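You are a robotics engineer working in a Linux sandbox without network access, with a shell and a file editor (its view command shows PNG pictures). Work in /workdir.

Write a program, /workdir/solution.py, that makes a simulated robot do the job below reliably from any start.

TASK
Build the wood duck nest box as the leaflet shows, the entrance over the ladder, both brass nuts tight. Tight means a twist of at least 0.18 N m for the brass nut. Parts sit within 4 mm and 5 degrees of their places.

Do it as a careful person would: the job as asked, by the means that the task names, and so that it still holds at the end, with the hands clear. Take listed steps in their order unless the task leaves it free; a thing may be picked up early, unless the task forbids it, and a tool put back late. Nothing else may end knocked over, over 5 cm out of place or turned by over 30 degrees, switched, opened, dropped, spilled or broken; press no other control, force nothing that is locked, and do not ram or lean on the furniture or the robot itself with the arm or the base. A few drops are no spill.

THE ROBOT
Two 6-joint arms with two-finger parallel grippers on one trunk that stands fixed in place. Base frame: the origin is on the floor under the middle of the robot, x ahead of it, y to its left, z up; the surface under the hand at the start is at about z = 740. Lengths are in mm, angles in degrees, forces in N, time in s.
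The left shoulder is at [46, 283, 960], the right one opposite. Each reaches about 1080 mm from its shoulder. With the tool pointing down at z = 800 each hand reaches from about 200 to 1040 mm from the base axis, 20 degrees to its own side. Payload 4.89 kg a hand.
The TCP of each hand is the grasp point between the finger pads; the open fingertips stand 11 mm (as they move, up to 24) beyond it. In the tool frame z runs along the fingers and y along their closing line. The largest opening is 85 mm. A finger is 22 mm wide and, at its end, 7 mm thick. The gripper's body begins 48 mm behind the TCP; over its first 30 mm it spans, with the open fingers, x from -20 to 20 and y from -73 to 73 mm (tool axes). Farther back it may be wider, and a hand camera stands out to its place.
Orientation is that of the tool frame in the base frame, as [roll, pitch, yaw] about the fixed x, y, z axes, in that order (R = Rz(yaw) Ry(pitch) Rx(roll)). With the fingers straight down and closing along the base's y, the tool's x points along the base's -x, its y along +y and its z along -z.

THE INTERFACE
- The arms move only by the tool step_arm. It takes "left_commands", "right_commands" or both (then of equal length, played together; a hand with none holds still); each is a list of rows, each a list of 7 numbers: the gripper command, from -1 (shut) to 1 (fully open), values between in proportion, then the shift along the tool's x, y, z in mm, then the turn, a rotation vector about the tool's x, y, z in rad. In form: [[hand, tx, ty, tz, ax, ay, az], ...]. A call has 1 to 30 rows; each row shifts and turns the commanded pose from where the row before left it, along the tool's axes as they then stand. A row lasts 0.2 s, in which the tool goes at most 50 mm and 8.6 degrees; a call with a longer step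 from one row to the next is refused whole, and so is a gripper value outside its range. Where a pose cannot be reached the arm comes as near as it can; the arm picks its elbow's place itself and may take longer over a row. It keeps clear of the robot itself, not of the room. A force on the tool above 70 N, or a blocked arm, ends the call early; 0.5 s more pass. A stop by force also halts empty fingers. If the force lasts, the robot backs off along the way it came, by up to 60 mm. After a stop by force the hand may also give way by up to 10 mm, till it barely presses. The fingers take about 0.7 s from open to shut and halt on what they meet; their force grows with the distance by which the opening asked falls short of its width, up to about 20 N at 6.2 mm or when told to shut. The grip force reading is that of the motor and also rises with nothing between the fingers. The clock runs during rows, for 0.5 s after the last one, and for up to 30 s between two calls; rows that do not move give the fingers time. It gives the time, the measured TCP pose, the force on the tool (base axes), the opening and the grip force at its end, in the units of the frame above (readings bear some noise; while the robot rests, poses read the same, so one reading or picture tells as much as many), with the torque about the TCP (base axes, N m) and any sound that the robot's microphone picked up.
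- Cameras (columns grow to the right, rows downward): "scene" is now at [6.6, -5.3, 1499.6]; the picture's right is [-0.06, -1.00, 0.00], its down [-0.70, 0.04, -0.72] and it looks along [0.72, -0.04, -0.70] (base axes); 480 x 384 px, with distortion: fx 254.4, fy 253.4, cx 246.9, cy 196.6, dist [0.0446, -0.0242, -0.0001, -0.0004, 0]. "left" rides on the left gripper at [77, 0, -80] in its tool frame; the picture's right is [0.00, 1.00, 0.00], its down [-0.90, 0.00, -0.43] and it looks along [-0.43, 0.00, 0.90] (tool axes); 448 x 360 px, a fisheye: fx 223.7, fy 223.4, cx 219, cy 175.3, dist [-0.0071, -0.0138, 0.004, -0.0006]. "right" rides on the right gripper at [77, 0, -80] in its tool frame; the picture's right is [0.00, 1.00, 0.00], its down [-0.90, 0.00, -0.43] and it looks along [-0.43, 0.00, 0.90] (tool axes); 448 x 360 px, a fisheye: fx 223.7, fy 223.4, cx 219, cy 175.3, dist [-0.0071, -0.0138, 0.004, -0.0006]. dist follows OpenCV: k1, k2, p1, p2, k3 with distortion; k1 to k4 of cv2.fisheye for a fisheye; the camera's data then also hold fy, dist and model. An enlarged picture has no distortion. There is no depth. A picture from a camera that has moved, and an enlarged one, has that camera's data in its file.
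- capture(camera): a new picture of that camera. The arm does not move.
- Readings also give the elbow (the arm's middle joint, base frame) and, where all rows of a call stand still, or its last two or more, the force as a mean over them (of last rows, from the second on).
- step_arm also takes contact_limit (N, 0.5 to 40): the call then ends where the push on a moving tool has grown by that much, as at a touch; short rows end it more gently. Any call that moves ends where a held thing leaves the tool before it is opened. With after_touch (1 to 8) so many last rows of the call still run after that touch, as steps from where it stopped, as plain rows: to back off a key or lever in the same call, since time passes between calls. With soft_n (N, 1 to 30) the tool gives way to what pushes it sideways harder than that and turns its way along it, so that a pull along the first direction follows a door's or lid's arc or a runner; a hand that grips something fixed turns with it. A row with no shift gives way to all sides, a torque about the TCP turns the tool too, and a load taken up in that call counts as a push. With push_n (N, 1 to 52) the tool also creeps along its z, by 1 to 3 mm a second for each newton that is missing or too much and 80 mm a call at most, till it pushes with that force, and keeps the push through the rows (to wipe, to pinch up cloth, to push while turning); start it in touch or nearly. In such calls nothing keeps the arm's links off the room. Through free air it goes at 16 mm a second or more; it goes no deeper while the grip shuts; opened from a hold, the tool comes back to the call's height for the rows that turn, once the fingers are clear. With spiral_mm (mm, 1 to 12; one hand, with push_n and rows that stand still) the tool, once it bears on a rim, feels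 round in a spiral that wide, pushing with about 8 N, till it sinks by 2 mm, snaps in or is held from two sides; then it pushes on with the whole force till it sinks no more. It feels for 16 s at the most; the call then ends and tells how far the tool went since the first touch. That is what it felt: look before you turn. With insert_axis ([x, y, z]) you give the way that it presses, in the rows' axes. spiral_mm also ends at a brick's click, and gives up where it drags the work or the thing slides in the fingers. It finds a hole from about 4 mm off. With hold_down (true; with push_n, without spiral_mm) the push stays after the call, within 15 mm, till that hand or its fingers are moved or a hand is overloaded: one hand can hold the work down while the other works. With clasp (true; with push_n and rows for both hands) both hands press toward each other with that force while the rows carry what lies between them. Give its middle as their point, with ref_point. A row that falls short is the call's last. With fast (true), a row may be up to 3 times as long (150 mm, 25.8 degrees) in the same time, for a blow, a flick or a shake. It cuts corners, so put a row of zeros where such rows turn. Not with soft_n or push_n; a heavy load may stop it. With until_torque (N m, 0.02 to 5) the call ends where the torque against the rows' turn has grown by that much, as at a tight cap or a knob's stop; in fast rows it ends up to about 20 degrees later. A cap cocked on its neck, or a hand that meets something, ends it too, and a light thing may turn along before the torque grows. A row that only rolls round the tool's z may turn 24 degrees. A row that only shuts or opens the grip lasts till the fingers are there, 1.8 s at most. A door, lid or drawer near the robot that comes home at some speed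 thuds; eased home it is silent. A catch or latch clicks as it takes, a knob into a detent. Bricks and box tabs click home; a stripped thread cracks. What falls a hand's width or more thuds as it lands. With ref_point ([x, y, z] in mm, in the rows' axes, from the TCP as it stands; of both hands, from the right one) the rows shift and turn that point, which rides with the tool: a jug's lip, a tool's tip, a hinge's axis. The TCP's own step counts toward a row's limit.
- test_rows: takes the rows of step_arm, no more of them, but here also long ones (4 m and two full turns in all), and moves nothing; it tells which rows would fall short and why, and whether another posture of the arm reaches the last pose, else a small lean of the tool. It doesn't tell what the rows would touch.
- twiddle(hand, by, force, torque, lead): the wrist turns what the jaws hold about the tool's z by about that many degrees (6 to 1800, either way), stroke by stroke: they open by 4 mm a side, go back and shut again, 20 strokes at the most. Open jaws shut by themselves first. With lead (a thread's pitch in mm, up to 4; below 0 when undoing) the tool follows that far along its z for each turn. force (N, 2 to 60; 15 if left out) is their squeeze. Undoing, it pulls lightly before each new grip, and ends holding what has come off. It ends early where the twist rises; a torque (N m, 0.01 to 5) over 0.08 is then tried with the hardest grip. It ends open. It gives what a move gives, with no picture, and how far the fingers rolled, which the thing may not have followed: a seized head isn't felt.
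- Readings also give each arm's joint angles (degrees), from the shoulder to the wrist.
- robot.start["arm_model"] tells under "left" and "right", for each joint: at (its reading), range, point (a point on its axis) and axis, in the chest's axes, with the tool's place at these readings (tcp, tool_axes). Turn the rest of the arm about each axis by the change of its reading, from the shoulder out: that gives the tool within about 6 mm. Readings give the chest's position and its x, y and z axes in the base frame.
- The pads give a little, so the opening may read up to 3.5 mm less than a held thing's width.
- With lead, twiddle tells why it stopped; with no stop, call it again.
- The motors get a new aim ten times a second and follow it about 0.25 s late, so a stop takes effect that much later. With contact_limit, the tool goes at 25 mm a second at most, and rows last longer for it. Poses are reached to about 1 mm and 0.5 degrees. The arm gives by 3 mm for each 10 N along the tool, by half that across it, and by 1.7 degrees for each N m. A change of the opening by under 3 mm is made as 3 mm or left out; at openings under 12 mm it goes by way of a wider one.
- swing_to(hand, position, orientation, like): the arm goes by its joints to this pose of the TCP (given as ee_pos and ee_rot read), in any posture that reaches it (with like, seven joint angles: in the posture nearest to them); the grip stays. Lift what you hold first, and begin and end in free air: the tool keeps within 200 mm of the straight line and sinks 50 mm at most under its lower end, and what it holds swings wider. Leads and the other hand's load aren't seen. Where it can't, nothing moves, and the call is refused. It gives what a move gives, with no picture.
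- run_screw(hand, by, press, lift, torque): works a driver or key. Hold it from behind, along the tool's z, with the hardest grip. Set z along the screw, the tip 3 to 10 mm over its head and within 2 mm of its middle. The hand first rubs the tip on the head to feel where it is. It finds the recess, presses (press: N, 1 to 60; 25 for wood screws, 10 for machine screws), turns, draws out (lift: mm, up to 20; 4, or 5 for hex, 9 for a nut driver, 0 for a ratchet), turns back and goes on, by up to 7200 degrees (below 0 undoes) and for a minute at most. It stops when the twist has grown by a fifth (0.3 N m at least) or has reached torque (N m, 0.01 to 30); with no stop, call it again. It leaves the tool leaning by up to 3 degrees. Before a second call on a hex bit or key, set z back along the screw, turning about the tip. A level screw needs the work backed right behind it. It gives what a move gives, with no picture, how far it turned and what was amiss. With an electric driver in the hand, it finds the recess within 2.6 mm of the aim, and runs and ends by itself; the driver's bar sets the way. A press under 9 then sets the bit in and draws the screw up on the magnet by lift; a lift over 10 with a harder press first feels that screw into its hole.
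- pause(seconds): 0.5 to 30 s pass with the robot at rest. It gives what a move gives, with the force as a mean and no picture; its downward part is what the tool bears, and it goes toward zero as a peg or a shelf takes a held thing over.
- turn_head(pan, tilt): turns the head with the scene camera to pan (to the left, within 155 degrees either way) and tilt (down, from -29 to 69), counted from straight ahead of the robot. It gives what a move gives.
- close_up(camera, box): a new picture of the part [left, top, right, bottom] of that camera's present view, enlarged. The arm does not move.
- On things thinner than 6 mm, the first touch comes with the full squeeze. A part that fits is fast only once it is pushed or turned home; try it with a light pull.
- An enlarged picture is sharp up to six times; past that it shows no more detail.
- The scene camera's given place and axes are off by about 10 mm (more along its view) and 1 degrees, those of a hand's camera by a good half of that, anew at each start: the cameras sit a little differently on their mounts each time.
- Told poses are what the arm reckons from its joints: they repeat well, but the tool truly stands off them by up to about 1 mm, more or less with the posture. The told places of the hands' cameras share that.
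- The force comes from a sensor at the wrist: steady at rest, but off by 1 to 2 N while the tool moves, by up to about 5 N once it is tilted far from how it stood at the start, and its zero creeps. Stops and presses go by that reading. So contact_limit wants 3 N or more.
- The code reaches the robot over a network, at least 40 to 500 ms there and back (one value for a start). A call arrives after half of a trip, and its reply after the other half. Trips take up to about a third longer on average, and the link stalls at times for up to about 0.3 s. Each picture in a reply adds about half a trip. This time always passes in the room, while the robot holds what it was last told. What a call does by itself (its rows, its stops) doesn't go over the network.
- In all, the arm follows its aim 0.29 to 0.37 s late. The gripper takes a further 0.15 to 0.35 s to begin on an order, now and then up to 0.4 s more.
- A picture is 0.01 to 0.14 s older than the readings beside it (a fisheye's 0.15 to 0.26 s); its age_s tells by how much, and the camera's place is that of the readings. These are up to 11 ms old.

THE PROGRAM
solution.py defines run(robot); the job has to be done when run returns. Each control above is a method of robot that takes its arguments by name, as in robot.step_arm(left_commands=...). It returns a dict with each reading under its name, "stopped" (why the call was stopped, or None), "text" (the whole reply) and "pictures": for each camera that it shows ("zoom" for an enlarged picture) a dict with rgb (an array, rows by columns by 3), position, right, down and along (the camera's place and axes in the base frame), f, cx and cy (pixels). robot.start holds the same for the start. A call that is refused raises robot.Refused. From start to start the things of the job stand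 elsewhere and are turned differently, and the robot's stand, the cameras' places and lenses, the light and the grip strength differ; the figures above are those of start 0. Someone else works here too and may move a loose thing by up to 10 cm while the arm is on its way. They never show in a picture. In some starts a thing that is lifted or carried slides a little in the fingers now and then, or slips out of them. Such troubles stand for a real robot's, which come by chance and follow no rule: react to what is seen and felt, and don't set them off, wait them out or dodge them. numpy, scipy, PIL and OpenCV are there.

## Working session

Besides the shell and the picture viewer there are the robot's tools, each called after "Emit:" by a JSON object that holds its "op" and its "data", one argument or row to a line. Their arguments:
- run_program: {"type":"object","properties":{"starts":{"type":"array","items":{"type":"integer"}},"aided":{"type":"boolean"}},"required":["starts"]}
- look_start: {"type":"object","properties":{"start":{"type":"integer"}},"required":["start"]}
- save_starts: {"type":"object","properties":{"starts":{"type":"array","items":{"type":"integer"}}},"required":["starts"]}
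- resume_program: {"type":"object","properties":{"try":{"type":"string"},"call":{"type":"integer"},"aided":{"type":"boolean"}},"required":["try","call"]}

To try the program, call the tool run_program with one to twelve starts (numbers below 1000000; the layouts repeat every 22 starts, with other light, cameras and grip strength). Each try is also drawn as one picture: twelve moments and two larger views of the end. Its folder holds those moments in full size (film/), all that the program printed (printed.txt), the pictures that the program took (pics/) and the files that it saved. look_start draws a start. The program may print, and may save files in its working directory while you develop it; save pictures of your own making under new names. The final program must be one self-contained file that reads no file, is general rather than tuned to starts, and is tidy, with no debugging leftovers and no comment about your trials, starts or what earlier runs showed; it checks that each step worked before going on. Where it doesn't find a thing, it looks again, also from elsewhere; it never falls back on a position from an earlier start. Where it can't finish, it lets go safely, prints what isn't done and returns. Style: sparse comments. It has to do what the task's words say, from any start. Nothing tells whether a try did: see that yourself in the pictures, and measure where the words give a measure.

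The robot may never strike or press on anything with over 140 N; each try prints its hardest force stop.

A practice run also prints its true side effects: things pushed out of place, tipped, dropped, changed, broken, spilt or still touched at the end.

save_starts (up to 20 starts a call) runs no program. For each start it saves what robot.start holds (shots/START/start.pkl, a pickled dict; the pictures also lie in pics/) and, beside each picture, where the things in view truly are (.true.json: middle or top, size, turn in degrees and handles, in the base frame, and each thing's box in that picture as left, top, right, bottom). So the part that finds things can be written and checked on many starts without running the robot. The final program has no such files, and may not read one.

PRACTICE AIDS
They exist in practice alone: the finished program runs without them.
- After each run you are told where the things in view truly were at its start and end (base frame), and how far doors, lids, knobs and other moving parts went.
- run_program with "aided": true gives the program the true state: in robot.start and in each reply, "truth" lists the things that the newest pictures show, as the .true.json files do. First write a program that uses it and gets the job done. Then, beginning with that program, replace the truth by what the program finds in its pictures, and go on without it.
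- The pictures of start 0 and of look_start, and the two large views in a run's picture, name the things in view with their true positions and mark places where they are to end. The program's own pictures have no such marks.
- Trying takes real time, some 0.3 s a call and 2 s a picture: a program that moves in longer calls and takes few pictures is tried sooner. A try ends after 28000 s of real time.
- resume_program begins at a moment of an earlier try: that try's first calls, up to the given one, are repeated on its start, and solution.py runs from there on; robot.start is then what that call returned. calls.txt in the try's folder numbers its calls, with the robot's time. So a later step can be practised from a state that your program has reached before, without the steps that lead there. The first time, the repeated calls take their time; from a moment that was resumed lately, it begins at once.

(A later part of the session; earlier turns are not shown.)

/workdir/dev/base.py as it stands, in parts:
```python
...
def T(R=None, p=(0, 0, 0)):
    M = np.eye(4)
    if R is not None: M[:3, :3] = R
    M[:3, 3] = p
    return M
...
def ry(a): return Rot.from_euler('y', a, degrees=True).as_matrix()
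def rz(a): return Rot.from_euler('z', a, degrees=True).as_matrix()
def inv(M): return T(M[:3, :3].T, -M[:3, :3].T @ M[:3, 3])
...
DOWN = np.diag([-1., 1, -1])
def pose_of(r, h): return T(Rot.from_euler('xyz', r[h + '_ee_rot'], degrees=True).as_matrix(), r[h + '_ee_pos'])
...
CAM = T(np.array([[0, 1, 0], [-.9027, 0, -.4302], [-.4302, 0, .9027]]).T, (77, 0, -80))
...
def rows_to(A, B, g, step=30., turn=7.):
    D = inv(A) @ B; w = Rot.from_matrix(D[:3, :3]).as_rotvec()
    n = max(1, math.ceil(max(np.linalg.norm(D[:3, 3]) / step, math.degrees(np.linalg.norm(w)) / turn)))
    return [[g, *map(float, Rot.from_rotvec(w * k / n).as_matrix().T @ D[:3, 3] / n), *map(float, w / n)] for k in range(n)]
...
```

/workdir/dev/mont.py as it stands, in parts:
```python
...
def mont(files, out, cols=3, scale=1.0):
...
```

Emit:
{"op": "run_program", "data": {
  "starts": [0],
  "aided": true
}}

```text
start 0: the program ran to its end; ended at 46 s after 27 calls; force stops 0; side effects: none; picture: runs/005_start0/film.png
truly, at the start (base frame, mm): nest box floor middle [805.0, -7.0, 777.0], turned -90.0 degrees; wall board middle [740.0, 247.0, 804.0], turned 0.0 degrees; wall board middle [740.0, -247.0, 804.0], turned 0.0 degrees; wall board middle [740.0, 291.0, 804.0], turned 0.0 degrees; wall board middle [740.0, -291.0, 804.0], turned 0.0 degrees; wall board middle [740.0, 335.0, 804.0], turned 0.0 degrees; wall board middle [740.0, -335.0, 804.0], turned 0.0 degrees; wall board middle [740.0, 379.0, 804.0], turned 0.0 degrees; wall board middle [740.0, -379.0, 804.0], turned 0.0 degrees; entrance board middle [740.0, 203.0, 804.0], turned 0.0 degrees; wall board middle [740.0, -203.0, 804.0], turned 0.0 degrees; wall board middle [740.0, 423.0, 804.0],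 turned 0.0 degrees; wall board middle [740.0, -423.0, 804.0], turned 0.0 degrees; top board middle [740.0, 467.0, 795.0], turned 0.0 degrees; top board middle [740.0, -467.0, 795.0], turned 0.0 degrees; duckling ladder middle [619.0, 17.0, 749.0], turned -5.0 degrees
truly, at the end (base frame, mm): nest box floor middle [866.0, -8.0, 777.0], turned -50.0 degrees; wall board middle [740.0, 247.0, 804.0], turned 0.0 degrees; wall board middle [740.0, -247.0, 804.0], turned 0.0 degrees; wall board middle [740.0, 291.0, 804.0], turned 0.0 degrees; wall board middle [740.0, -291.0, 804.0], turned 0.0 degrees; wall board middle [740.0, 335.0, 804.0], turned 0.0 degrees; wall board middle [740.0, -335.0, 804.0], turned 0.0 degrees; wall board middle [740.0, 379.0, 804.0], turned 0.0 degrees; wall board middle [740.0, -379.0, 804.0], turned 0.0 degrees; entrance board middle [740.0, 203.0, 804.0], turned 0.0 degrees; wall board middle [740.0, -203.0, 804.0], turned 0.0 degrees; wall board middle [740.0, 423.0, 804.0], turned 0.0 degrees; wall board middle [740.0, -423.0, 804.0], turned 0.0 degrees; top board middle [740.0, 467.0, 795.0], turned 0.0 degrees; top board middle [740.0, -467.0, 795.0], turned 0.0 degrees; duckling ladder middle [619.0, 17.0, 749.0], turned -5.0 degrees
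.5, 799.6] [-179.8, -0.1, -140.0] F [0.0, 0.6, 0.1] M [-0.09, 0.0, 0.0] gap 34.8 0.1 stop None [] real 8901.7
up t 46.3 [802.9, 67.0, 948.5] [179.7, 0.0, -140.0] F [-0.2, 0.4, -0.4] M [-0.07, -0.04, 0.0] gap 34.8 0.0 stop None [] real 8904.4
[{'name': 'nest box floor', 'centre': [866.0, -8.0, 777.0], 'size': [250.0, 250.0, 74.0], 'yaw': -50.0, 'tilt': 0, 'foot_top_z': [740.0, 814.0]}, {'name': 'wall board', 'centre': [740.0, 247.0, 804.0], 'size': [250.0, 15.0, 110.0], 'yaw': 0.0, 'tilt': 0, 'foot_top_z': [749.0, 859.0]}, {'name': 'wall board', 'centre': [740.0, -247.0, 804.0], 'size': [250.0, 15.0, 110.0], 'yaw': 0.0, 'tilt': 0, 'foot_top_z': [749.0, 859.0]}, {'name': 'wall board', 'centre': [740.0, 291.0, 804.0], 'size': [250.0, 15.0, 110.0], 'yaw': 0.0, 'tilt': 0, 'foot_top_z': [749.0, 859.0]}, {'name': 'wall board', 'centre': [740.0, -291.0, 804.0], 'size': [250.0, 15.0, 110.0], 'yaw': 0.0, 'tilt': 0, 'foot_top_z': [749.0, 859.0]}, {'name': 'wall board', 'centre': [740.0, 335.0, 804.0], 'size': [250.0, 15.0, 110.0], 'yaw': 0.0, 'tilt': 0, 'foot_top_z': [749.0, 859.0]}, {'name': 'wall board', 'centre': [740.0, -335.0, 804.0], 'size': [250.0, 15.0, 110.0], 'yaw': 0.0, 'tilt': 0, 'foot_top_z': [749.0, 859.0]}, {'name': 'wall board', 'centre': [740.0, 379.0, 804.0], 'size': [250.0, 15.0, 110.0], 'yaw': 0.0, 'tilt': 0, 'foot_top_z': [749.0, 859.0]}, {'name': 'wall board', 'centre': [740.0, -379.0, 804.0], 'size': [250.0, 15.0, 110.0], 'yaw': 0.0, 'tilt': 0, 'foot_top_z': [749.0, 859.0]}, {'name': 'entrance board', 'centre': [740.0, 203.0, 804.0], 'size': [250.0, 15.0, 110.0], 'yaw': 0.0, 'tilt': 0, 'foot_top_z': [749.0, 859.0]}, {'name': 'wall board', 'centre': [740.0, -203.0, 804.0], 'size': [250.0, 15.0, 110.0], 'yaw': 0.0, 'tilt': 0, 'foot_top_z': [749.0, 859.0]}, {'name':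 'wall board', 'centre': [740.0, 423.0, 804.0], 'size': [250.0, 15.0, 110.0], 'yaw': 0.0, 'tilt': 0, 'foot_top_z': [749.0, 859.0]}, {'name': 'wall board', 'centre': [740.0, -423.0, 804.0], 'size': [250.0, 15.0, 110.0], 'yaw': 0.0, 'tilt': 0, 'foot_top_z': [749.0, 859.0]}, {'name': 'top board', 'centre': [740.0, 467.0, 795.0], 'size': [250.0, 15.0, 92.0], 'yaw': 0.0, 'tilt': 0, 'foot_top_z': [749.0, 841.0]}, {'name': 'top board', 'centre': [740.0, -467.0, 795.0], 'size': [250.0, 15.0, 92.0], 'yaw': 0.0, 'tilt': 0, 'foot_top_z': [749.0, 841.0]}, {'name': 'duckling ladder', 'centre': [619.0, 17.0, 749.0], 'size': [50.0, 18.0, 200.0], 'yaw': -5.0, 'tilt': 90, 'foot_top_z': [740.0, 758.0]}]
```

```bash
cd /workdir; cut -c1-260 runs/005_start0/printed.txt; ls runs/005_start0/pics/*.png | wc -l
```

```text
start t 0.0 [655.8, 225.1, 1080.0] [-180.0, 0.0, -180.0] F [0.0, 0.0, 0.0] M [0.0, 0.0, 0.0] gap 85.2 0.1 stop None ['scene', 'right', 'left'] real 8827.7
zero t 1.1 [655.8, 225.1, 1080.0] [-180.0, 0.0, -180.0] F [0.1, 0.2, 0.1] M [-0.02, 0.01, 0.0] gap 85.2 0.0 stop None [] real 8829.0
clock: 1.1
left_ee_pos: [655.8, 225.1, 1080.0]
left_ee_rot: [-180.0, 0.0, -180.0]
left_wrist_force: [0.1, 0.2, 0.1]
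left_mean force: [0.02, 0.2, -0.04]
left_wrist_torque: [-0.02, 0.01, 0.0]
left_finger_gap: 85.2
left_grasp_force: 0.0
left_joint angles: [5.8, 16.8, 0.0, 79.8, 96.6, 90.0, 5.8]
left_elbow: [180.9, 401.1, 1367.0]
right_ee_pos: [561.9, -432.9, 996.5]
right_ee_rot: [-180.0, 0.0, 180.0]
right_wrist_force: [0.0, 0.2, 0.1]
right_mean force: [0.0, 0.02, 0.0]
right_wrist_torque: [-0.02, 0.0, 0.0]
right_finger_gap: 85.2
right_grasp_force: 0.1
right_joint angles: [-16.9, 2.7, 0.0, 109.1, 111.9, 90.0, -17.0]
right_elbow: [81.0, -418.9, 1385.1]
left joints allow a turn about the tool's z of: [180.0, -170.0]
chest position: [-0.1, -0.0, 960.0]
chest axes: [[1.0, 0.0, 0.0], [0.0, 1.0, 0.0], [0.0, 0.0, 1.0]]
head pan, tilt: [-3.3, 44.2]
dict_keys(['stopped', 'text', 'clock', 'left_ee_pos', 'left_ee_rot', 'left_wrist_force', 'left_mean force', 'left_wrist_torque', 'left_finger_gap', 'left_grasp_force', 'left_joint angles', 'left_elbow', 'right_ee_pos', 'right_ee_rot', 'right_wrist_force', 'rig
zero t 2.2 [655.8, 225.1, 1080.0] [-180.0, 0.0, -180.0] F [0.1, 0.2, 0.2] M [-0.04, 0.01, 0.0] gap 85.2 0.1 stop None [] real 8832.2
dx10 t 3.4 [665.4, 225.4, 1080.2] [-180.0, 0.0, -180.0] F [0.4, -0.4, -0.2] M [0.03, 0.04, 0.0] gap 85.2 0.1 stop None [] real 8833.4
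dx10 t 4.6 [675.8, 225.0, 1079.9] [-180.0, 0.0, -180.0] F [-0.4, -0.1, 0.0] M [0.01, -0.08, 0.0] gap 85.2 0.1 stop None [] real 8834.9
dx10 t 5.8 [685.5, 225.1, 1080.0] [-180.0, 0.0, -180.0] F [-0.5, 0.3, -0.1] M [-0.07, -0.1, 0.0] gap 85.2 0.0 stop None [] real 8836.5
gap60 t 7.3 [685.5, 225.0, 1079.6] [-180.0, 0.0, -180.0] F [-0.6, 0.3, -0.1] M [-0.07, -0.1, 0.0] gap 60.4 0.1 stop None [] real 8839.6
gap45 t 9.0 [685.5, 225.0, 1079.7] [-180.0, 0.0, -180.0] F [-0.9, 0.7, -0.1] M [-0.12, -0.13, 0.0] gap 45.2 0.0 stop None [] real 8841.8
gap35 t 10.6 [685.5, 225.0, 1079.7] [-180.0, 0.0, -180.0] F [-0.9, 0.6, -0.1] M [-0.1, -0.13, -0.01] gap 35.2 0.1 stop None [] real 8844.0
gap25 t 12.2 [685.5, 225.0, 1079.7] [-180.0, 0.0, -180.0] F [-0.7, 0.5, -0.3] M [-0.08, -0.11, -0.01] gap 25.2 0.1 stop None [] real 8845.8
gap15 t 13.8 [685.5, 225.0, 1079.7] [-180.0, 0.0, -180.0] F [-1.0, 0.7, 0.0] M [-0.13, -0.14, -0.01] gap 15.2 0.1 stop None [] real 8848.5
gap5 t 15.3 [685.5, 225.0, 1079.7] [-180.0, 0.0, -180.0] F [-0.8, 0.5, 0.1] M [-0.08, -0.12, 0.0] gap 4.8 0.0 stop None [] real 8850.6
gap0 t 16.9 [685.5, 225.0, 1079.7] [-180.0, 0.0, -180.0] F [-0.7, 0.6, 0.1] M [-0.1, -0.12, 0.0] gap 0.0 16.3 stop None [] real 8852.9
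gap35 t 18.6 [685.5, 225.0, 1079.8] [-180.0, 0.0, -180.0] F [-0.8, 0.6, -0.1] M [-0.1, -0.12, 0.0] gap 34.8 0.0 stop None [] real 8855.4
over t 21.4 [805.6, 89.8, 900.1] [179.9, -0.1, -180.0] F [-0.9, 0.0, 0.2] M [-0.02, -0.1, 0.0] gap 34.8 0.0 stop None [] real 8859.7
zero t 22.6 [805.4, 90.0, 900.1] [-180.0, 0.0, -180.0] F [-0.3, 0.4, 0.3] M [-0.07, -0.04, 0.01] gap 34.8 0.1 stop None [] real 8860.9
down t 25.1 [805.2, 90.0, 795.2] [-180.0, 0.0, -180.0] F [-0.3, -0.2, 0.2] M [0.04, -0.05, 0.01] gap 34.8 0.0 stop None [] real 8863.8
shut t 26.7 [805.2, 90.2, 795.3] [-180.0, 0.0, -180.0] F [0.1, 0.5, -0.2] M [0.06, -0.21, 0.03] gap 14.8 20.1 stop None [] real 8866.7
lift3 t 27.9 [805.1, 90.2, 795.7] [179.9, 0.0, -180.0] F [0.3, 0.1, -3.3] M [-0.01, 0.16, 0.02] gap 14.8 20.1 stop None [] real 8868.7
drag t 30.1 [865.1, 90.3, 799.4] [179.9, 0.0, -179.8] F [-0.2, 0.7, -5.9] M [0.44, -0.03, 0.01] gap 15.2 20.0 stop None [] real 8873.0
turn t 32.5 [831.7, 83.9, 798.8] [-179.9, -0.1, -160.3] F [0.6, 0.1, -5.8] M [0.56, 0.25, 0.01] gap 15.2 19.4 stop None [] real 8878.1
turn t 35.0 [802.6, 67.2, 798.0] [-179.9, -0.1, -140.0] F [-0.1, 0.0, -4.7] M [0.27, 0.18, -0.07] gap 14.8 19.9 stop None [] real 8883.5
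lift t 36.9 [802.3, 67.6, 817.7] [179.8, 0.2, -139.9] F [-0.2, 0.6, -6.5] M [0.38, 0.36, -0.01] gap 15.2 20.1 stop None [] real 8887.0
lift t 39.3 [802.4, 67.0, 847.4] [-179.8, -0.1, -140.0] F [-0.4, 0.3, -6.3] M [0.41, 0.33, 0.0] gap 15.2 19.8 stop None [] real 8891.7
lower t 42.8 [802.5, 67.3, 798.8] [-179.8, -0.1, -140.0] F [-0.9, 0.5, -5.6] M [0.4, 0.26, 0.0] gap 15.2 19.7 stop None [] real 8898.9
open t 44.3 [803.5, 66.5, 799.6] [-179.8, -0.1, -140.0] F [0.0, 0.6, 0.1] M [-0.09, 0.0, 0.0] gap 34.8 0.1 stop None [] real 8901.7
up t 46.3 [802.9, 67.0, 948.5] [179.7, 0.0, -140.0] F [-0.2, 0.4, -0.4] M [-0.07, -0.04, 0.0] gap 34.8 0.0 stop None [] real 8904.4
[{'name': 'nest box floor', 'centre': [866.0, -8.0, 777.0], 'size': [250.0, 250.0, 74.0], 'yaw': -50.0, 'tilt': 0, 'foot_top_z': [740.0, 814.0]}, {'name': 'wall board', 'centre': [740.0, 247.0, 804.0], 'size': [250.0, 15.0, 110.0], 'yaw': 0.0, 'tilt': 0, 'foot
4
```

```bash
cd /workdir; cat > dev/rec.py <<'E'

class Recorder:
    def __init__(self, robot):
        import pickle
        self._r, self.Refused, self.start = robot, robot.Refused, robot.start
        self._f = open('log.pkl', 'wb'); self._p = pickle; self.n = 0
        self._put('start', {}, robot.start)
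    def _put(self, name, kw, res):
        out = dict(res) if isinstance(res, dict) else res
        if isinstance(out, dict) and 'pictures' in out:
            out['pictures'] = {c: {**p, 'rgb': cv2.imencode('.png', np.ascontiguousarray(p['rgb']))[1]} for c, p in out['pictures'].items()}
        self._p.dump((name, kw, out), self._f); self._f.flush()
    def __getattr__(self, name):
        def call(**kw):
            res = getattr(self._r, name)(**kw); self.n += 1
            self._put(name, kw, res); return res
        return call
E
cat dev/base.py dev/rec.py > solution.py; cat >> solution.py <<'E'

def run(robot):
    robot = Recorder(robot)
    t0=time.time()
    y0 = [t for t in robot.start['truth'] if t['name']=='entrance board'][0]['centre'][1]-203
    st={'r':robot.start}
    def both(L, R):
        rows={h:rows_to(pose_of(st['r'],h), M, 1, 45., 8.) for h,M in (('left',L),('right',R))}
        n=max(map(len,rows.values()))+1
        rows={h:r+[[1,0,0,0,0,0,0]]*(n-len(r)) for h,r in rows.items()}
        for k in range(0,n,30):
            st['r']=robot.step_arm(left_commands=rows['left'][k:k+30], right_commands=rows['right'][k:k+30])
            if st['r']['stopped']: print(st['r']['stopped'])
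    def P(s, x, y, z, yaw, tilt=0): return T(rz(s*yaw)@ry(-tilt)@DOWN, (x, y0+s*y, z))
    def look(box, full=True):
        for h in ('left','right'):
            if full: robot.capture(camera=h)
            robot.close_up(camera=h, box=box)
    both(P(1,700,260,1130,-90), P(-1,700,260,1130,-90)); look([99,20,339,220])
    both(P(1,760,335,1050,0,-10), P(-1,760,335,1050,0,-10)); look([109,20,329,220], False)
    both(P(1,720,470,1130,85), P(-1,720,470,1130,85)); look([99,20,339,220])
    both(P(1,480,620,1130,0), P(-1,480,620,1130,0))
    robot.capture(camera='scene')
    p=robot.start['pictures']['scene']
    def px(X):
        c=np.array([p['right'],p['down'],p['along']])@(np.array(X)-p['position']); return np.array([p['cx'],p['cy']])+p['f']*c[:2]/c[2]
    for Y,w in ((0,70),(400,80),(-400,80)):
        c=px([800,y0+Y,780]); robot.close_up(camera='scene', box=[int(c[0]-w),int(c[1]-w*.8),int(c[0]+w),int(c[1]+w*.8)])
    print('real', t0%10000, time.time()%10000)
E
```

```text
(no output)
```

Emit:
{"op": "run_program", "data": {
  "starts": [0,2,4],
  "aided": true
}}

```text
start 0: the program ran to its end; ended at 21 s after 18 calls; force stops 0; side effects: none; picture: runs/006_start0/film.png
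truly, at the start (base frame, mm): nest box floor middle [805.0, -7.0, 777.0], turned -90.0 degrees; wall board middle [740.0, 247.0, 804.0], turned 0.0 degrees; wall board middle [740.0, -247.0, 804.0], turned 0.0 degrees; wall board middle [740.0, 291.0, 804.0], turned 0.0 degrees; wall board middle [740.0, -291.0, 804.0], turned 0.0 degrees; wall board middle [740.0, 335.0, 804.0], turned 0.0 degrees; wall board middle [740.0, -335.0, 804.0], turned 0.0 degrees; wall board middle [740.0, 379.0, 804.0], turned 0.0 degrees; wall board middle [740.0, -379.0, 804.0], turned 0.0 degrees; entrance board middle [740.0, 203.0, 804.0], turned 0.0 degrees; wall board middle [740.0, -203.0, 804.0], turned 0.0 degrees; wall board middle [740.0, 423.0, 804.0], turned 0.0 degrees; wall board middle [740.0, -423.0, 804.0], turned 0.0 degrees; top board middle [740.0, 467.0, 795.0], turned 0.0 degrees; top board middle [740.0, -467.0, 795.0], turned 0.0 degrees; duckling ladder middle [619.0, 17.0, 749.0], turned -5.0 degrees
truly, at the end (base frame, mm): nest box floor middle [805.0, -7.0, 777.0], turned -90.0 degrees; wall board middle [740.0, 247.0, 804.0], turned 0.0 degrees; wall board middle [740.0, -247.0, 804.0], turned 0.0 degrees; wall board middle [740.0, 291.0, 804.0], turned 0.0 degrees; wall board middle [740.0, -291.0, 804.0], turned 0.0 degrees; wall board middle [740.0, 335.0, 804.0], turned 0.0 degrees; wall board middle [740.0, -335.0, 804.0], turned 0.0 degrees; wall board middle [740.0, 379.0, 804.0], turned 0.0 degrees; wall board middle [740.0, -379.0, 804.0], turned 0.0 degrees; entrance board middle [740.0, 203.0, 804.0], turned 0.0 degrees; wall board middle [740.0, -203.0, 804.0], turned 0.0 degrees; wall board middle [740.0, 423.0, 804.0], turned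 0.0 degrees; wall board middle [740.0, -423.0, 804.0], turned 0.0 degrees; top board middle [740.0, 467.0, 795.0], turned 0.0 degrees; top board middle [740.0, -467.0, 795.0], turned 0.0 degrees; duckling ladder middle [619.0, 17.0, 749.0], turned -5.0 degrees
real 9111.791699409485 9159.130648374557

start 2: the program ran to its end; ended at 17 s after 18 calls; force stops 0; side effects: none; picture: runs/006_start2/film.png
truly, at the start (base frame, mm): nest box floor middle [836.0, 93.0, 777.0], turned -87.0 degrees; wall board middle [740.0, 347.0, 804.0], turned 0.0 degrees; wall board middle [740.0, -147.0, 804.0], turned 0.0 degrees; wall board middle [740.0, 391.0, 804.0], turned 0.0 degrees; wall board middle [740.0, -191.0, 804.0], turned 0.0 degrees; wall board middle [740.0, 435.0, 804.0], turned 0.0 degrees; wall board middle [740.0, -235.0, 804.0], turned 0.0 degrees; wall board middle [740.0, 479.0, 804.0], turned 0.0 degrees; wall board middle [740.0, -279.0, 804.0], turned 0.0 degrees; entrance board middle [740.0, 303.0, 804.0], turned 0.0 degrees; wall board middle [740.0, -103.0, 804.0], turned 0.0 degrees; wall board middle [740.0, 523.0, 804.0], turned 0.0 degrees; wall board middle [740.0, -323.0, 804.0], turned 0.0 degrees; top board middle [740.0, 567.0, 795.0], turned 0.0 degrees; top board middle [740.0, -367.0, 795.0], turned 0.0 degrees; duckling ladder middle [630.0, 126.0, 749.0], turned 6.0 degrees
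truly, at the end (base frame, mm): nest box floor middle [836.0, 93.0, 777.0], turned -87.0 degrees; wall board middle [740.0, 347.0, 804.0], turned 0.0 degrees; wall board middle [740.0, -147.0, 804.0], turned 0.0 degrees; wall board middle [740.0, 391.0, 804.0], turned 0.0 degrees; wall board middle [740.0, -191.0, 804.0], turned 0.0 degrees; wall board middle [740.0, 435.0, 804.0], turned 0.0 degrees; wall board middle [740.0, -235.0, 804.0], turned 0.0 degrees; wall board middle [740.0, 479.0, 804.0], turned 0.0 degrees; wall board middle [740.0, -279.0, 804.0], turned 0.0 degrees; entrance board middle [740.0, 303.0, 804.0], turned 0.0 degrees; wall board middle [740.0, -103.0, 804.0], turned 0.0 degrees; wall board middle [740.0, 523.0, 804.0], turned 0.0 degrees; wall board middle [740.0, -323.0, 804.0], turned 0.0 degrees; top board middle [740.0, 567.0, 795.0], turned 0.0 degrees; top board middle [740.0, -367.0, 795.0], turned 0.0 degrees; duckling ladder middle [630.0, 126.0, 749.0], turned 6.0 degrees
real 9112.324249267578 9152.973864793777

start 4: the program ran to its end; ended at 16 s after 18 calls; force stops 0; side effects: none; picture: runs/006_start4/film.png
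truly, at the start (base frame, mm): nest box floor middle [815.0, 150.0, 777.0], turned -90.0 degrees; wall board middle [740.0, 397.0, 804.0], turned 0.0 degrees; wall board middle [740.0, -97.0, 804.0], turned 0.0 degrees; wall board middle [740.0, 441.0, 804.0], turned 0.0 degrees; wall board middle [740.0, -141.0, 804.0], turned 0.0 degrees; wall board middle [740.0, 485.0, 804.0], turned 0.0 degrees; wall board middle [740.0, -185.0, 804.0], turned 0.0 degrees; wall board middle [740.0, 529.0, 804.0], turned 0.0 degrees; wall board middle [740.0, -229.0, 804.0], turned 0.0 degrees; entrance board middle [740.0, 353.0, 804.0], turned 0.0 degrees; wall board middle [740.0, -53.0, 804.0], turned 0.0 degrees; wall board middle [740.0, 573.0, 804.0], turned 0.0 degrees; wall board middle [740.0, -273.0, 804.0], turned 0.0 degrees; top board middle [740.0, 617.0, 795.0], turned 0.0 degrees; top board middle [740.0, -317.0, 795.0], turned 0.0 degrees; duckling ladder middle [628.0, 186.0, 749.0], turned -4.0 degrees
truly, at the end (base frame, mm): nest box floor middle [815.0, 150.0, 777.0], turned -90.0 degrees; wall board middle [740.0, 397.0, 804.0], turned 0.0 degrees; wall board middle [740.0, -97.0, 804.0], turned 0.0 degrees; wall board middle [740.0, 441.0, 804.0], turned 0.0 degrees; wall board middle [740.0, -141.0, 804.0], turned 0.0 degrees; wall board middle [740.0, 485.0, 804.0], turned 0.0 degrees; wall board middle [740.0, -185.0, 804.0], turned 0.0 degrees; wall board middle [740.0, 529.0, 804.0], turned 0.0 degrees; wall board middle [740.0, -229.0, 804.0], turned 0.0 degrees; entrance board middle [740.0, 353.0, 804.0], turned 0.0 degrees; wall board middle [740.0, -53.0, 804.0], turned 0.0 degrees; wall board middle [740.0, 573.0, 804.0], turned 0.0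 degrees; wall board middle [740.0, -273.0, 804.0], turned 0.0 degrees; top board middle [740.0, 617.0, 795.0], turned 0.0 degrees; top board middle [740.0, -317.0, 795.0], turned 0.0 degrees; duckling ladder middle [628.0, 186.0, 749.0], turned -4.0 degrees
real 9112.907743215561 9152.53198170662
```

```bash
cd /workdir; ls runs; tail -n 3 runs/00[6-9]*/printed.txt; ls -la runs/006*
```

```text
002_start0
003_start0
004_start0
005_start0
006_start0
006_start2
006_start4
==> runs/006_start0/printed.txt <==
real 9111.791699409485 9159.130648374557

==> runs/006_start2/printed.txt <==
real 9112.324249267578 9152.973864793777

==> runs/006_start4/printed.txt <==
real 9112.907743215561 9152.53198170662
runs/006_start0:
total 5544
drwxr-xr-x 4 agent agent    4096 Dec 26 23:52 .
drwxr-xr-x 9 agent agent    4096 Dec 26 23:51 ..
-rw-r--r-- 1 agent agent     321 Jan  1  1970 calls.txt
drwxr-xr-x 2 agent agent    4096 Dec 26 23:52 film
-rw-r--r-- 1 agent agent 1025521 Jan  1  1970 film.png
-rw-r--r-- 1 agent agent 4612309 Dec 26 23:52 log.pkl
drwxr-xr-x 2 agent agent    4096 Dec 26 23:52 pics
-rw-r--r-- 1 agent agent      41 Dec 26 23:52 printed.txt
-rw-r--r-- 1 agent agent    6335 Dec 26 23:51 solution.py

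runs/006_start2:
total 5924
drwxr-xr-x 4 agent agent    4096 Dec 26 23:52 .
drwxr-xr-x 9 agent agent    4096 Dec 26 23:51 ..
-rw-r--r-- 1 agent agent     320 Jan  1  1970 calls.txt
drwxr-xr-x 2 agent agent    4096 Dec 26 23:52 film
-rw-r--r-- 1 agent agent 1177277 Jan  1  1970 film.png
-rw-r--r-- 1 agent agent 4852067 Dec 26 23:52 log.pkl
drwxr-xr-x 2 agent agent    4096 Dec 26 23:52 pics
-rw-r--r-- 1 agent agent      41 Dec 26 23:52 printed.txt
-rw-r--r-- 1 agent agent    6335 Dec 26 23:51 solution.py

runs/006_start4:
total 6220
drwxr-xr-x 4 agent agent    4096 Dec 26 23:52 .
drwxr-xr-x 9 agent agent    4096 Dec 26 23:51 ..
-rw-r--r-- 1 agent agent     320 Jan  1  1970 calls.txt
drwxr-xr-x 2 agent agent    4096 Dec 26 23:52 film
-rw-r--r-- 1 agent agent 1209241 Jan  1  1970 film.png
-rw-r--r-- 1 agent agent 5120568 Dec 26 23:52 log.pkl
drwxr-xr-x 2 agent agent    4096 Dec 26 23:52 pics
-rw-r--r-- 1 agent agent      40 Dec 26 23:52 printed.txt
-rw-r--r-- 1 agent agent    6335 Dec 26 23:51 solution.py
```

```bash
cd /workdir; cat > dev/logs.py <<'E'
import pickle, cv2, numpy as np
def load(run):
    out=[]
    with open(f'/workdir/runs/{run}/log.pkl','rb') as f:
        while True:
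            try: name,kw,res=pickle.load(f)
            except EOFError: break
            if isinstance(res,dict):
                for p in res.get('pictures',{}).values(): p['rgb']=cv2.imdecode(p['rgb'],1)
            out.append((name,kw,res))
    return out
def pics(run):
    out=[]; last=None
    for n,(name,kw,res) in enumerate(load(run)):
        if isinstance(res,dict):
            if 'left_ee_pos' in res: last=res
            for c,p in res.get('pictures',{}).items():
                out.append(dict(p, n=n, cam=kw.get('camera',c), state=last, truth=res.get('truth'), zoom=c=='zoom'))
    return out
E
python3 - <<'E'
import sys; sys.path.insert(0,'/workdir/dev')
from logs import *; from mont import mont
P=pics('006_start2')
mont([p['rgb'][...,::-1].copy() for p in P[3:]],'/workdir/dev/v/a.png',5,0.85)
for p in P: print(p['n'],p['cam'],p['zoom'],p['f'],len(p['truth']),[ (t['name'],t['centre'],t['size'],t['yaw']) for t in p['truth'] if t['name'] not in('wall board','top board','entrance board','nest box floor','duckling ladder')])
E
```

```text
0 scene False 223.6 16 []
0 right False 223.7 16 []
0 left False 223.7 16 []
2 left False 223.7 16 []
3 left True 297.5 16 []
4 right False 223.7 16 []
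5 right True 297.5 16 []
7 left True 333.2 16 []
8 right True 333.2 16 []
10 left False 223.7 16 []
11 left True 297.5 16 []
12 right False 223.7 16 []
13 right True 297.5 16 []
15 scene False 223.6 16 []
16 scene True 766.3 16 []
17 scene True 671.0 16 []
18 scene True 671.0 16 []
```

View /workdir/dev/v/a.png

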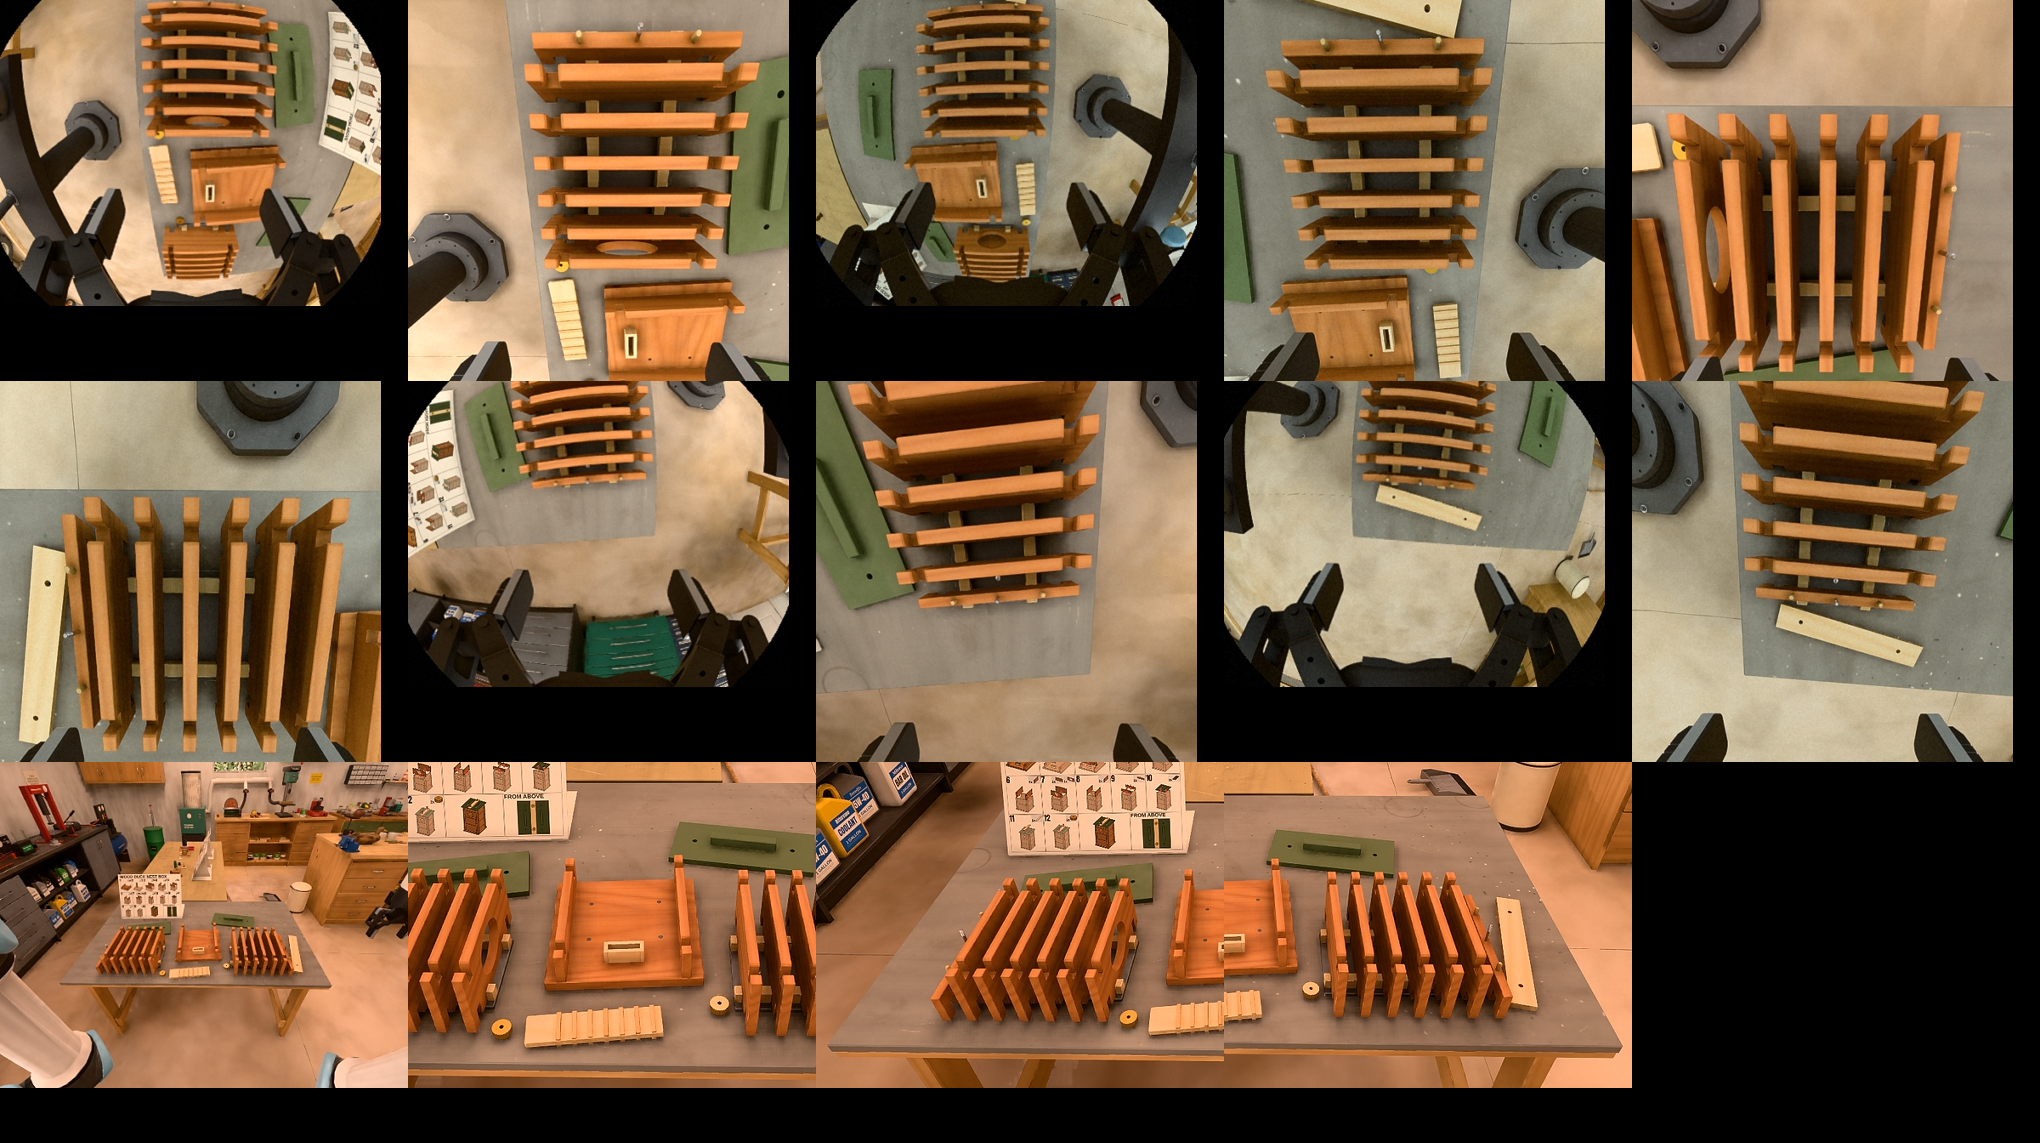

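```bash
cd /workdir; python3 - <<'E'
import sys; sys.path.insert(0,'/workdir/dev')
from base import *; from logs import *; from mont import mont
for run in ['006_start0','006_start2']:
  for p in pics(run):
    if p['cam']!='scene' and not p['zoom']:
        C=T(np.array([p['right'],p['down'],p['along']]).T,p['position']); D=inv(pose_of(p['state'],p['cam']))@C
        print(run,p['cam'],D[:3,3].round(1),np.degrees(Rot.from_matrix(CAM[:3,:3].T@D[:3,:3]).as_rotvec()).round(2),p['age_s'])
def rect(name, origin, u, v, W, H, s):
    j=json.load(open(f'runs/004_start0/pics/{name}.json')); im=cv2.imread(f'runs/004_start0/pics/{name}.png')
    a,b=np.meshgrid(np.arange(W*s)/s,np.arange(H*s)/s)
    P=np.array(origin)+a[...,None]*np.array(u)+b[...,None]*np.array(v)-j['position']
    z=P@j['along']; x=j['cx']+j['f']*(P@j['right'])/z; y=j['cy']+j['f']*(P@j['down'])/z
    o=cv2.remap(im,x.astype('f4'),y.astype('f4'),cv2.INTER_CUBIC)
    o=cv2.convertScaleAbs(o,alpha=1.3)
    for k in range(0,W,10): cv2.line(o,(k*s,0),(k*s,8 if k%50 else 20),(255,255,255))
    for k in range(0,H,10): cv2.line(o,(0,k*s),(8 if k%50 else 20,k*s),(255,255,255))
    return o
ims=[rect('028_zoom',(590,195.5,874),(1,0,0),(0,0,-1),300,140,3), rect('042_zoom',(590,474.5,874),(1,0,0),(0,0,-1),300,140,3),
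 rect('031_zoom',(800,195.5,874),(1,0,0),(0,0,-1),100,47,9), rect('043_zoom',(590,474.5,786),(1,0,0),(0,0,-1),100,47,9),
 rect('045_zoom',(660,467,850),(1,0,0),(0,0,-1),100,57,9), rect('020_zoom',(600,230,859),(1,0,0),(0,1,0),100,57,9)]
mont(ims,'dev/v/a.png',2)
E
```

```text
006_start0 right [ 77.5   0.7 -79.9] [-0.01  0.03 -0.08] 0.239
006_start0 left [ 76.3  -0.1 -80.1] [ 0.01  0.02 -0.07] 0.183
006_start0 left [ 76.7   0.5 -80.4] [ 0.04  0.02 -0.06] 0.184
006_start0 right [ 76.5   0.3 -80.3] [0.01 0.01 0.01] 0.234
006_start0 left [ 77.   -0.4 -80.7] [ 0.04  0.08 -0.11] 0.196
006_start0 right [ 78.   -0.2 -79.8] [-0.05 -0.   -0.09] 0.223
006_start2 right [ 77.7   0.5 -80.5] [-0.01 -0.02  0.06] 0.175
006_start2 left [ 76.3   0.3 -80.4] [ 0.02  0.02 -0.02] 0.217
006_start2 left [ 77.3   0.5 -80.4] [0.01 0.05 0.02] 0.199
006_start2 right [ 77.6   0.8 -80.1] [-0.04  0.01  0.08] 0.172
006_start2 left [ 76.6  -0.8 -79.9] [0.03 0.01 0.07] 0.208
006_start2 right [ 76.7  -0.3 -80. ] [ 0.01 -0.06  0.04] 0.158
```

View /workdir/dev/v/a.png

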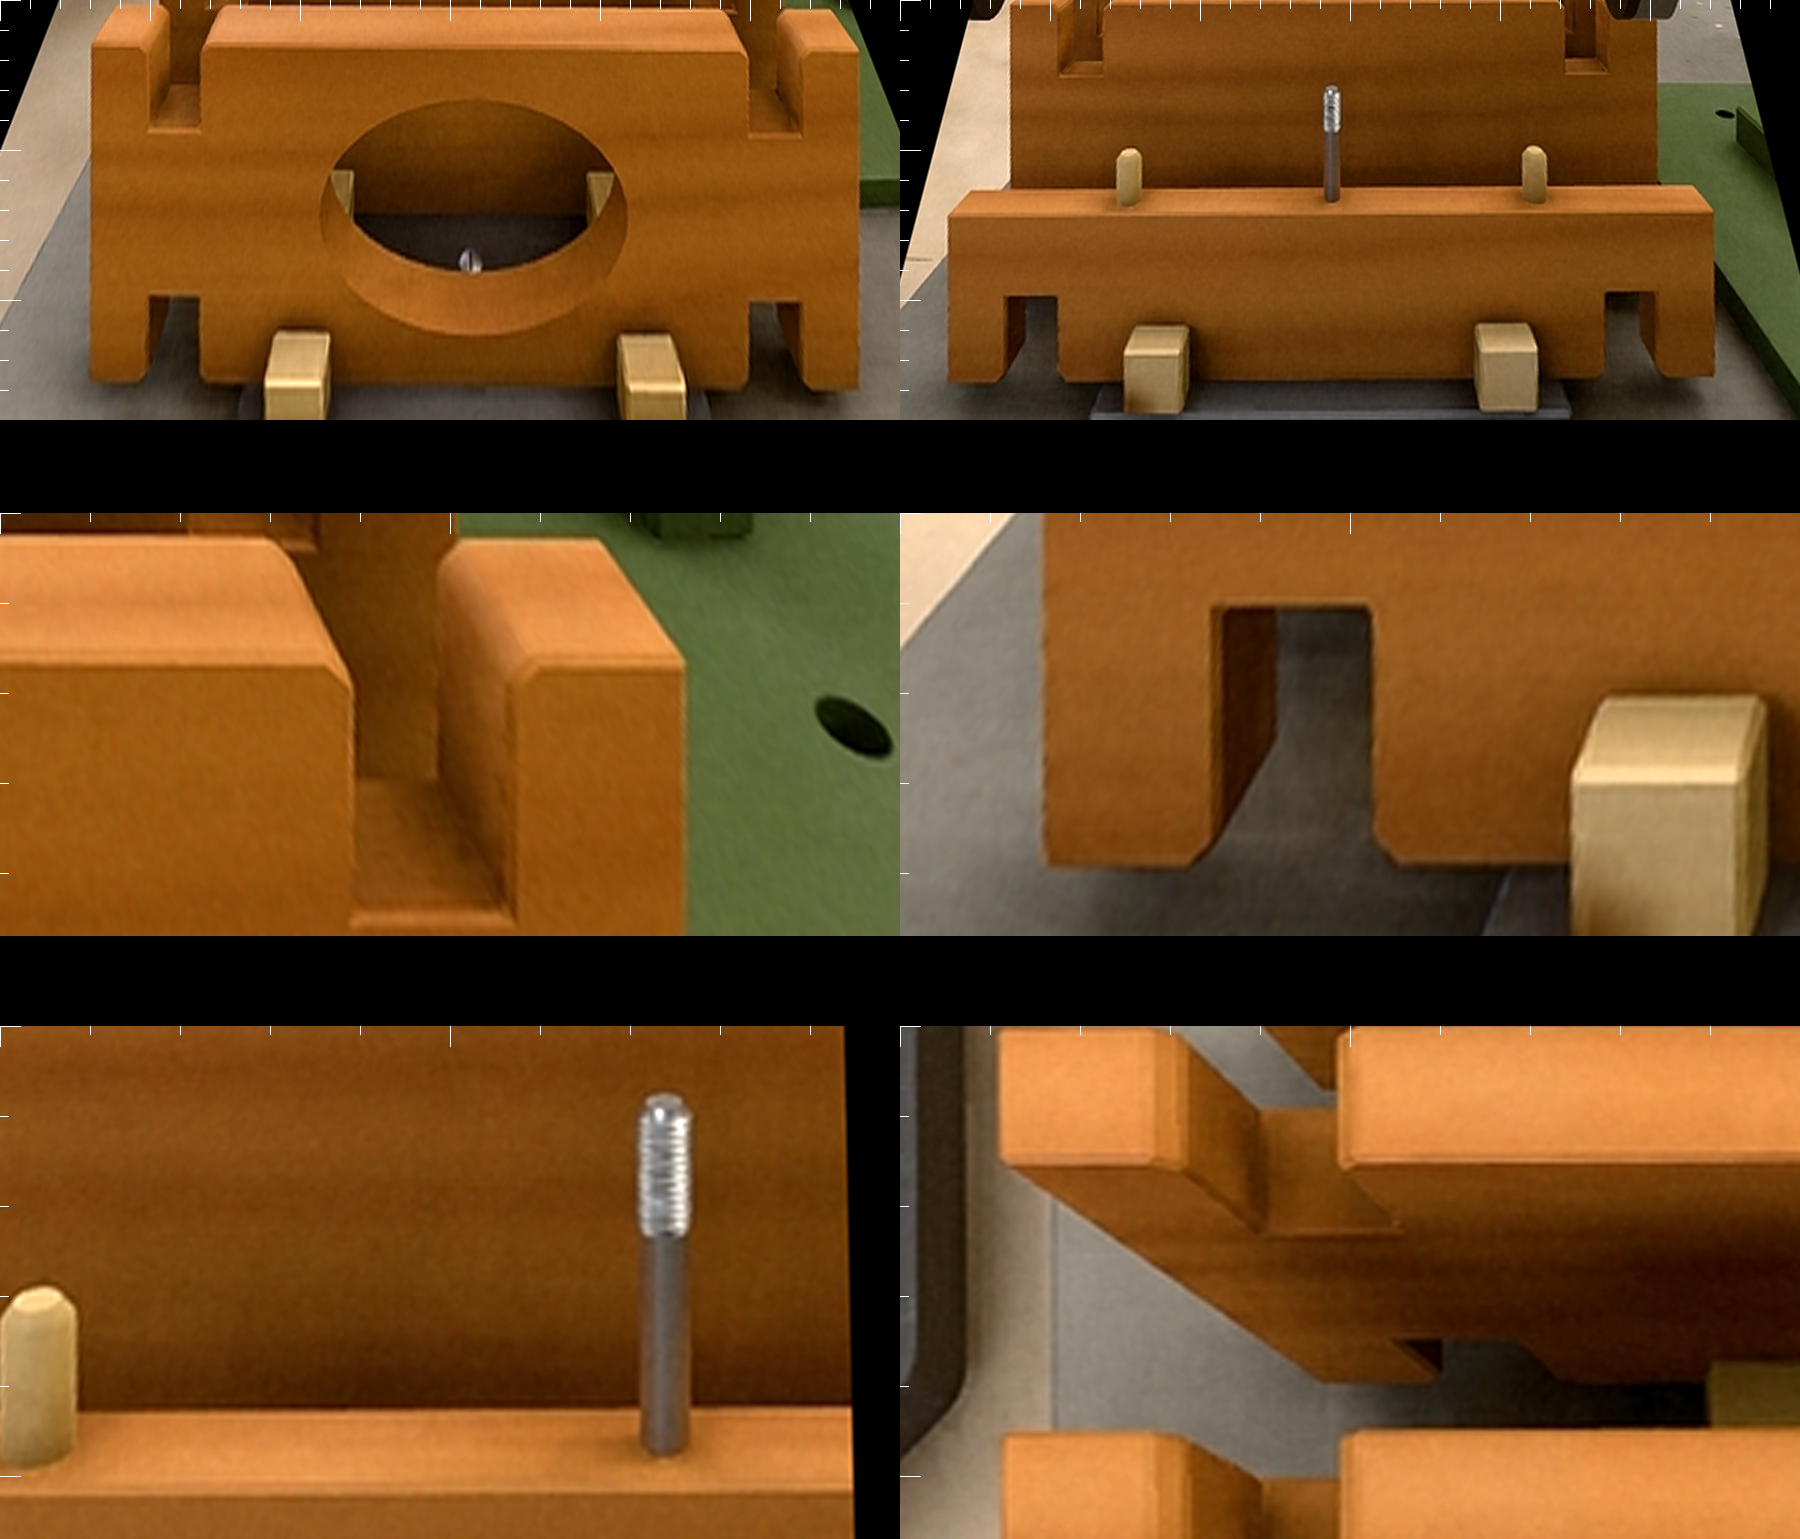

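```bash
cd /workdir; python3 - <<'E'
s=open('solution.py').read()
s=s.replace("    both(P(1,700,260,1130,-90), P(-1,700,260,1130,-90))","""    if y0>=0: both(P(1,730,0,1100,-90), P(-1,650,400,1130,-45)); hh='left'
    else: both(P(1,650,400,1130,-45), P(-1,730,0,1100,-90)); hh='right'
    robot.capture(camera=hh); robot.close_up(camera=hh, box=[99,5,339,215])
    both(P(1,700,260,1130,-90), P(-1,700,260,1130,-90))""")
open('solution.py','w').write(s)
E
```

```text
(no output)
```

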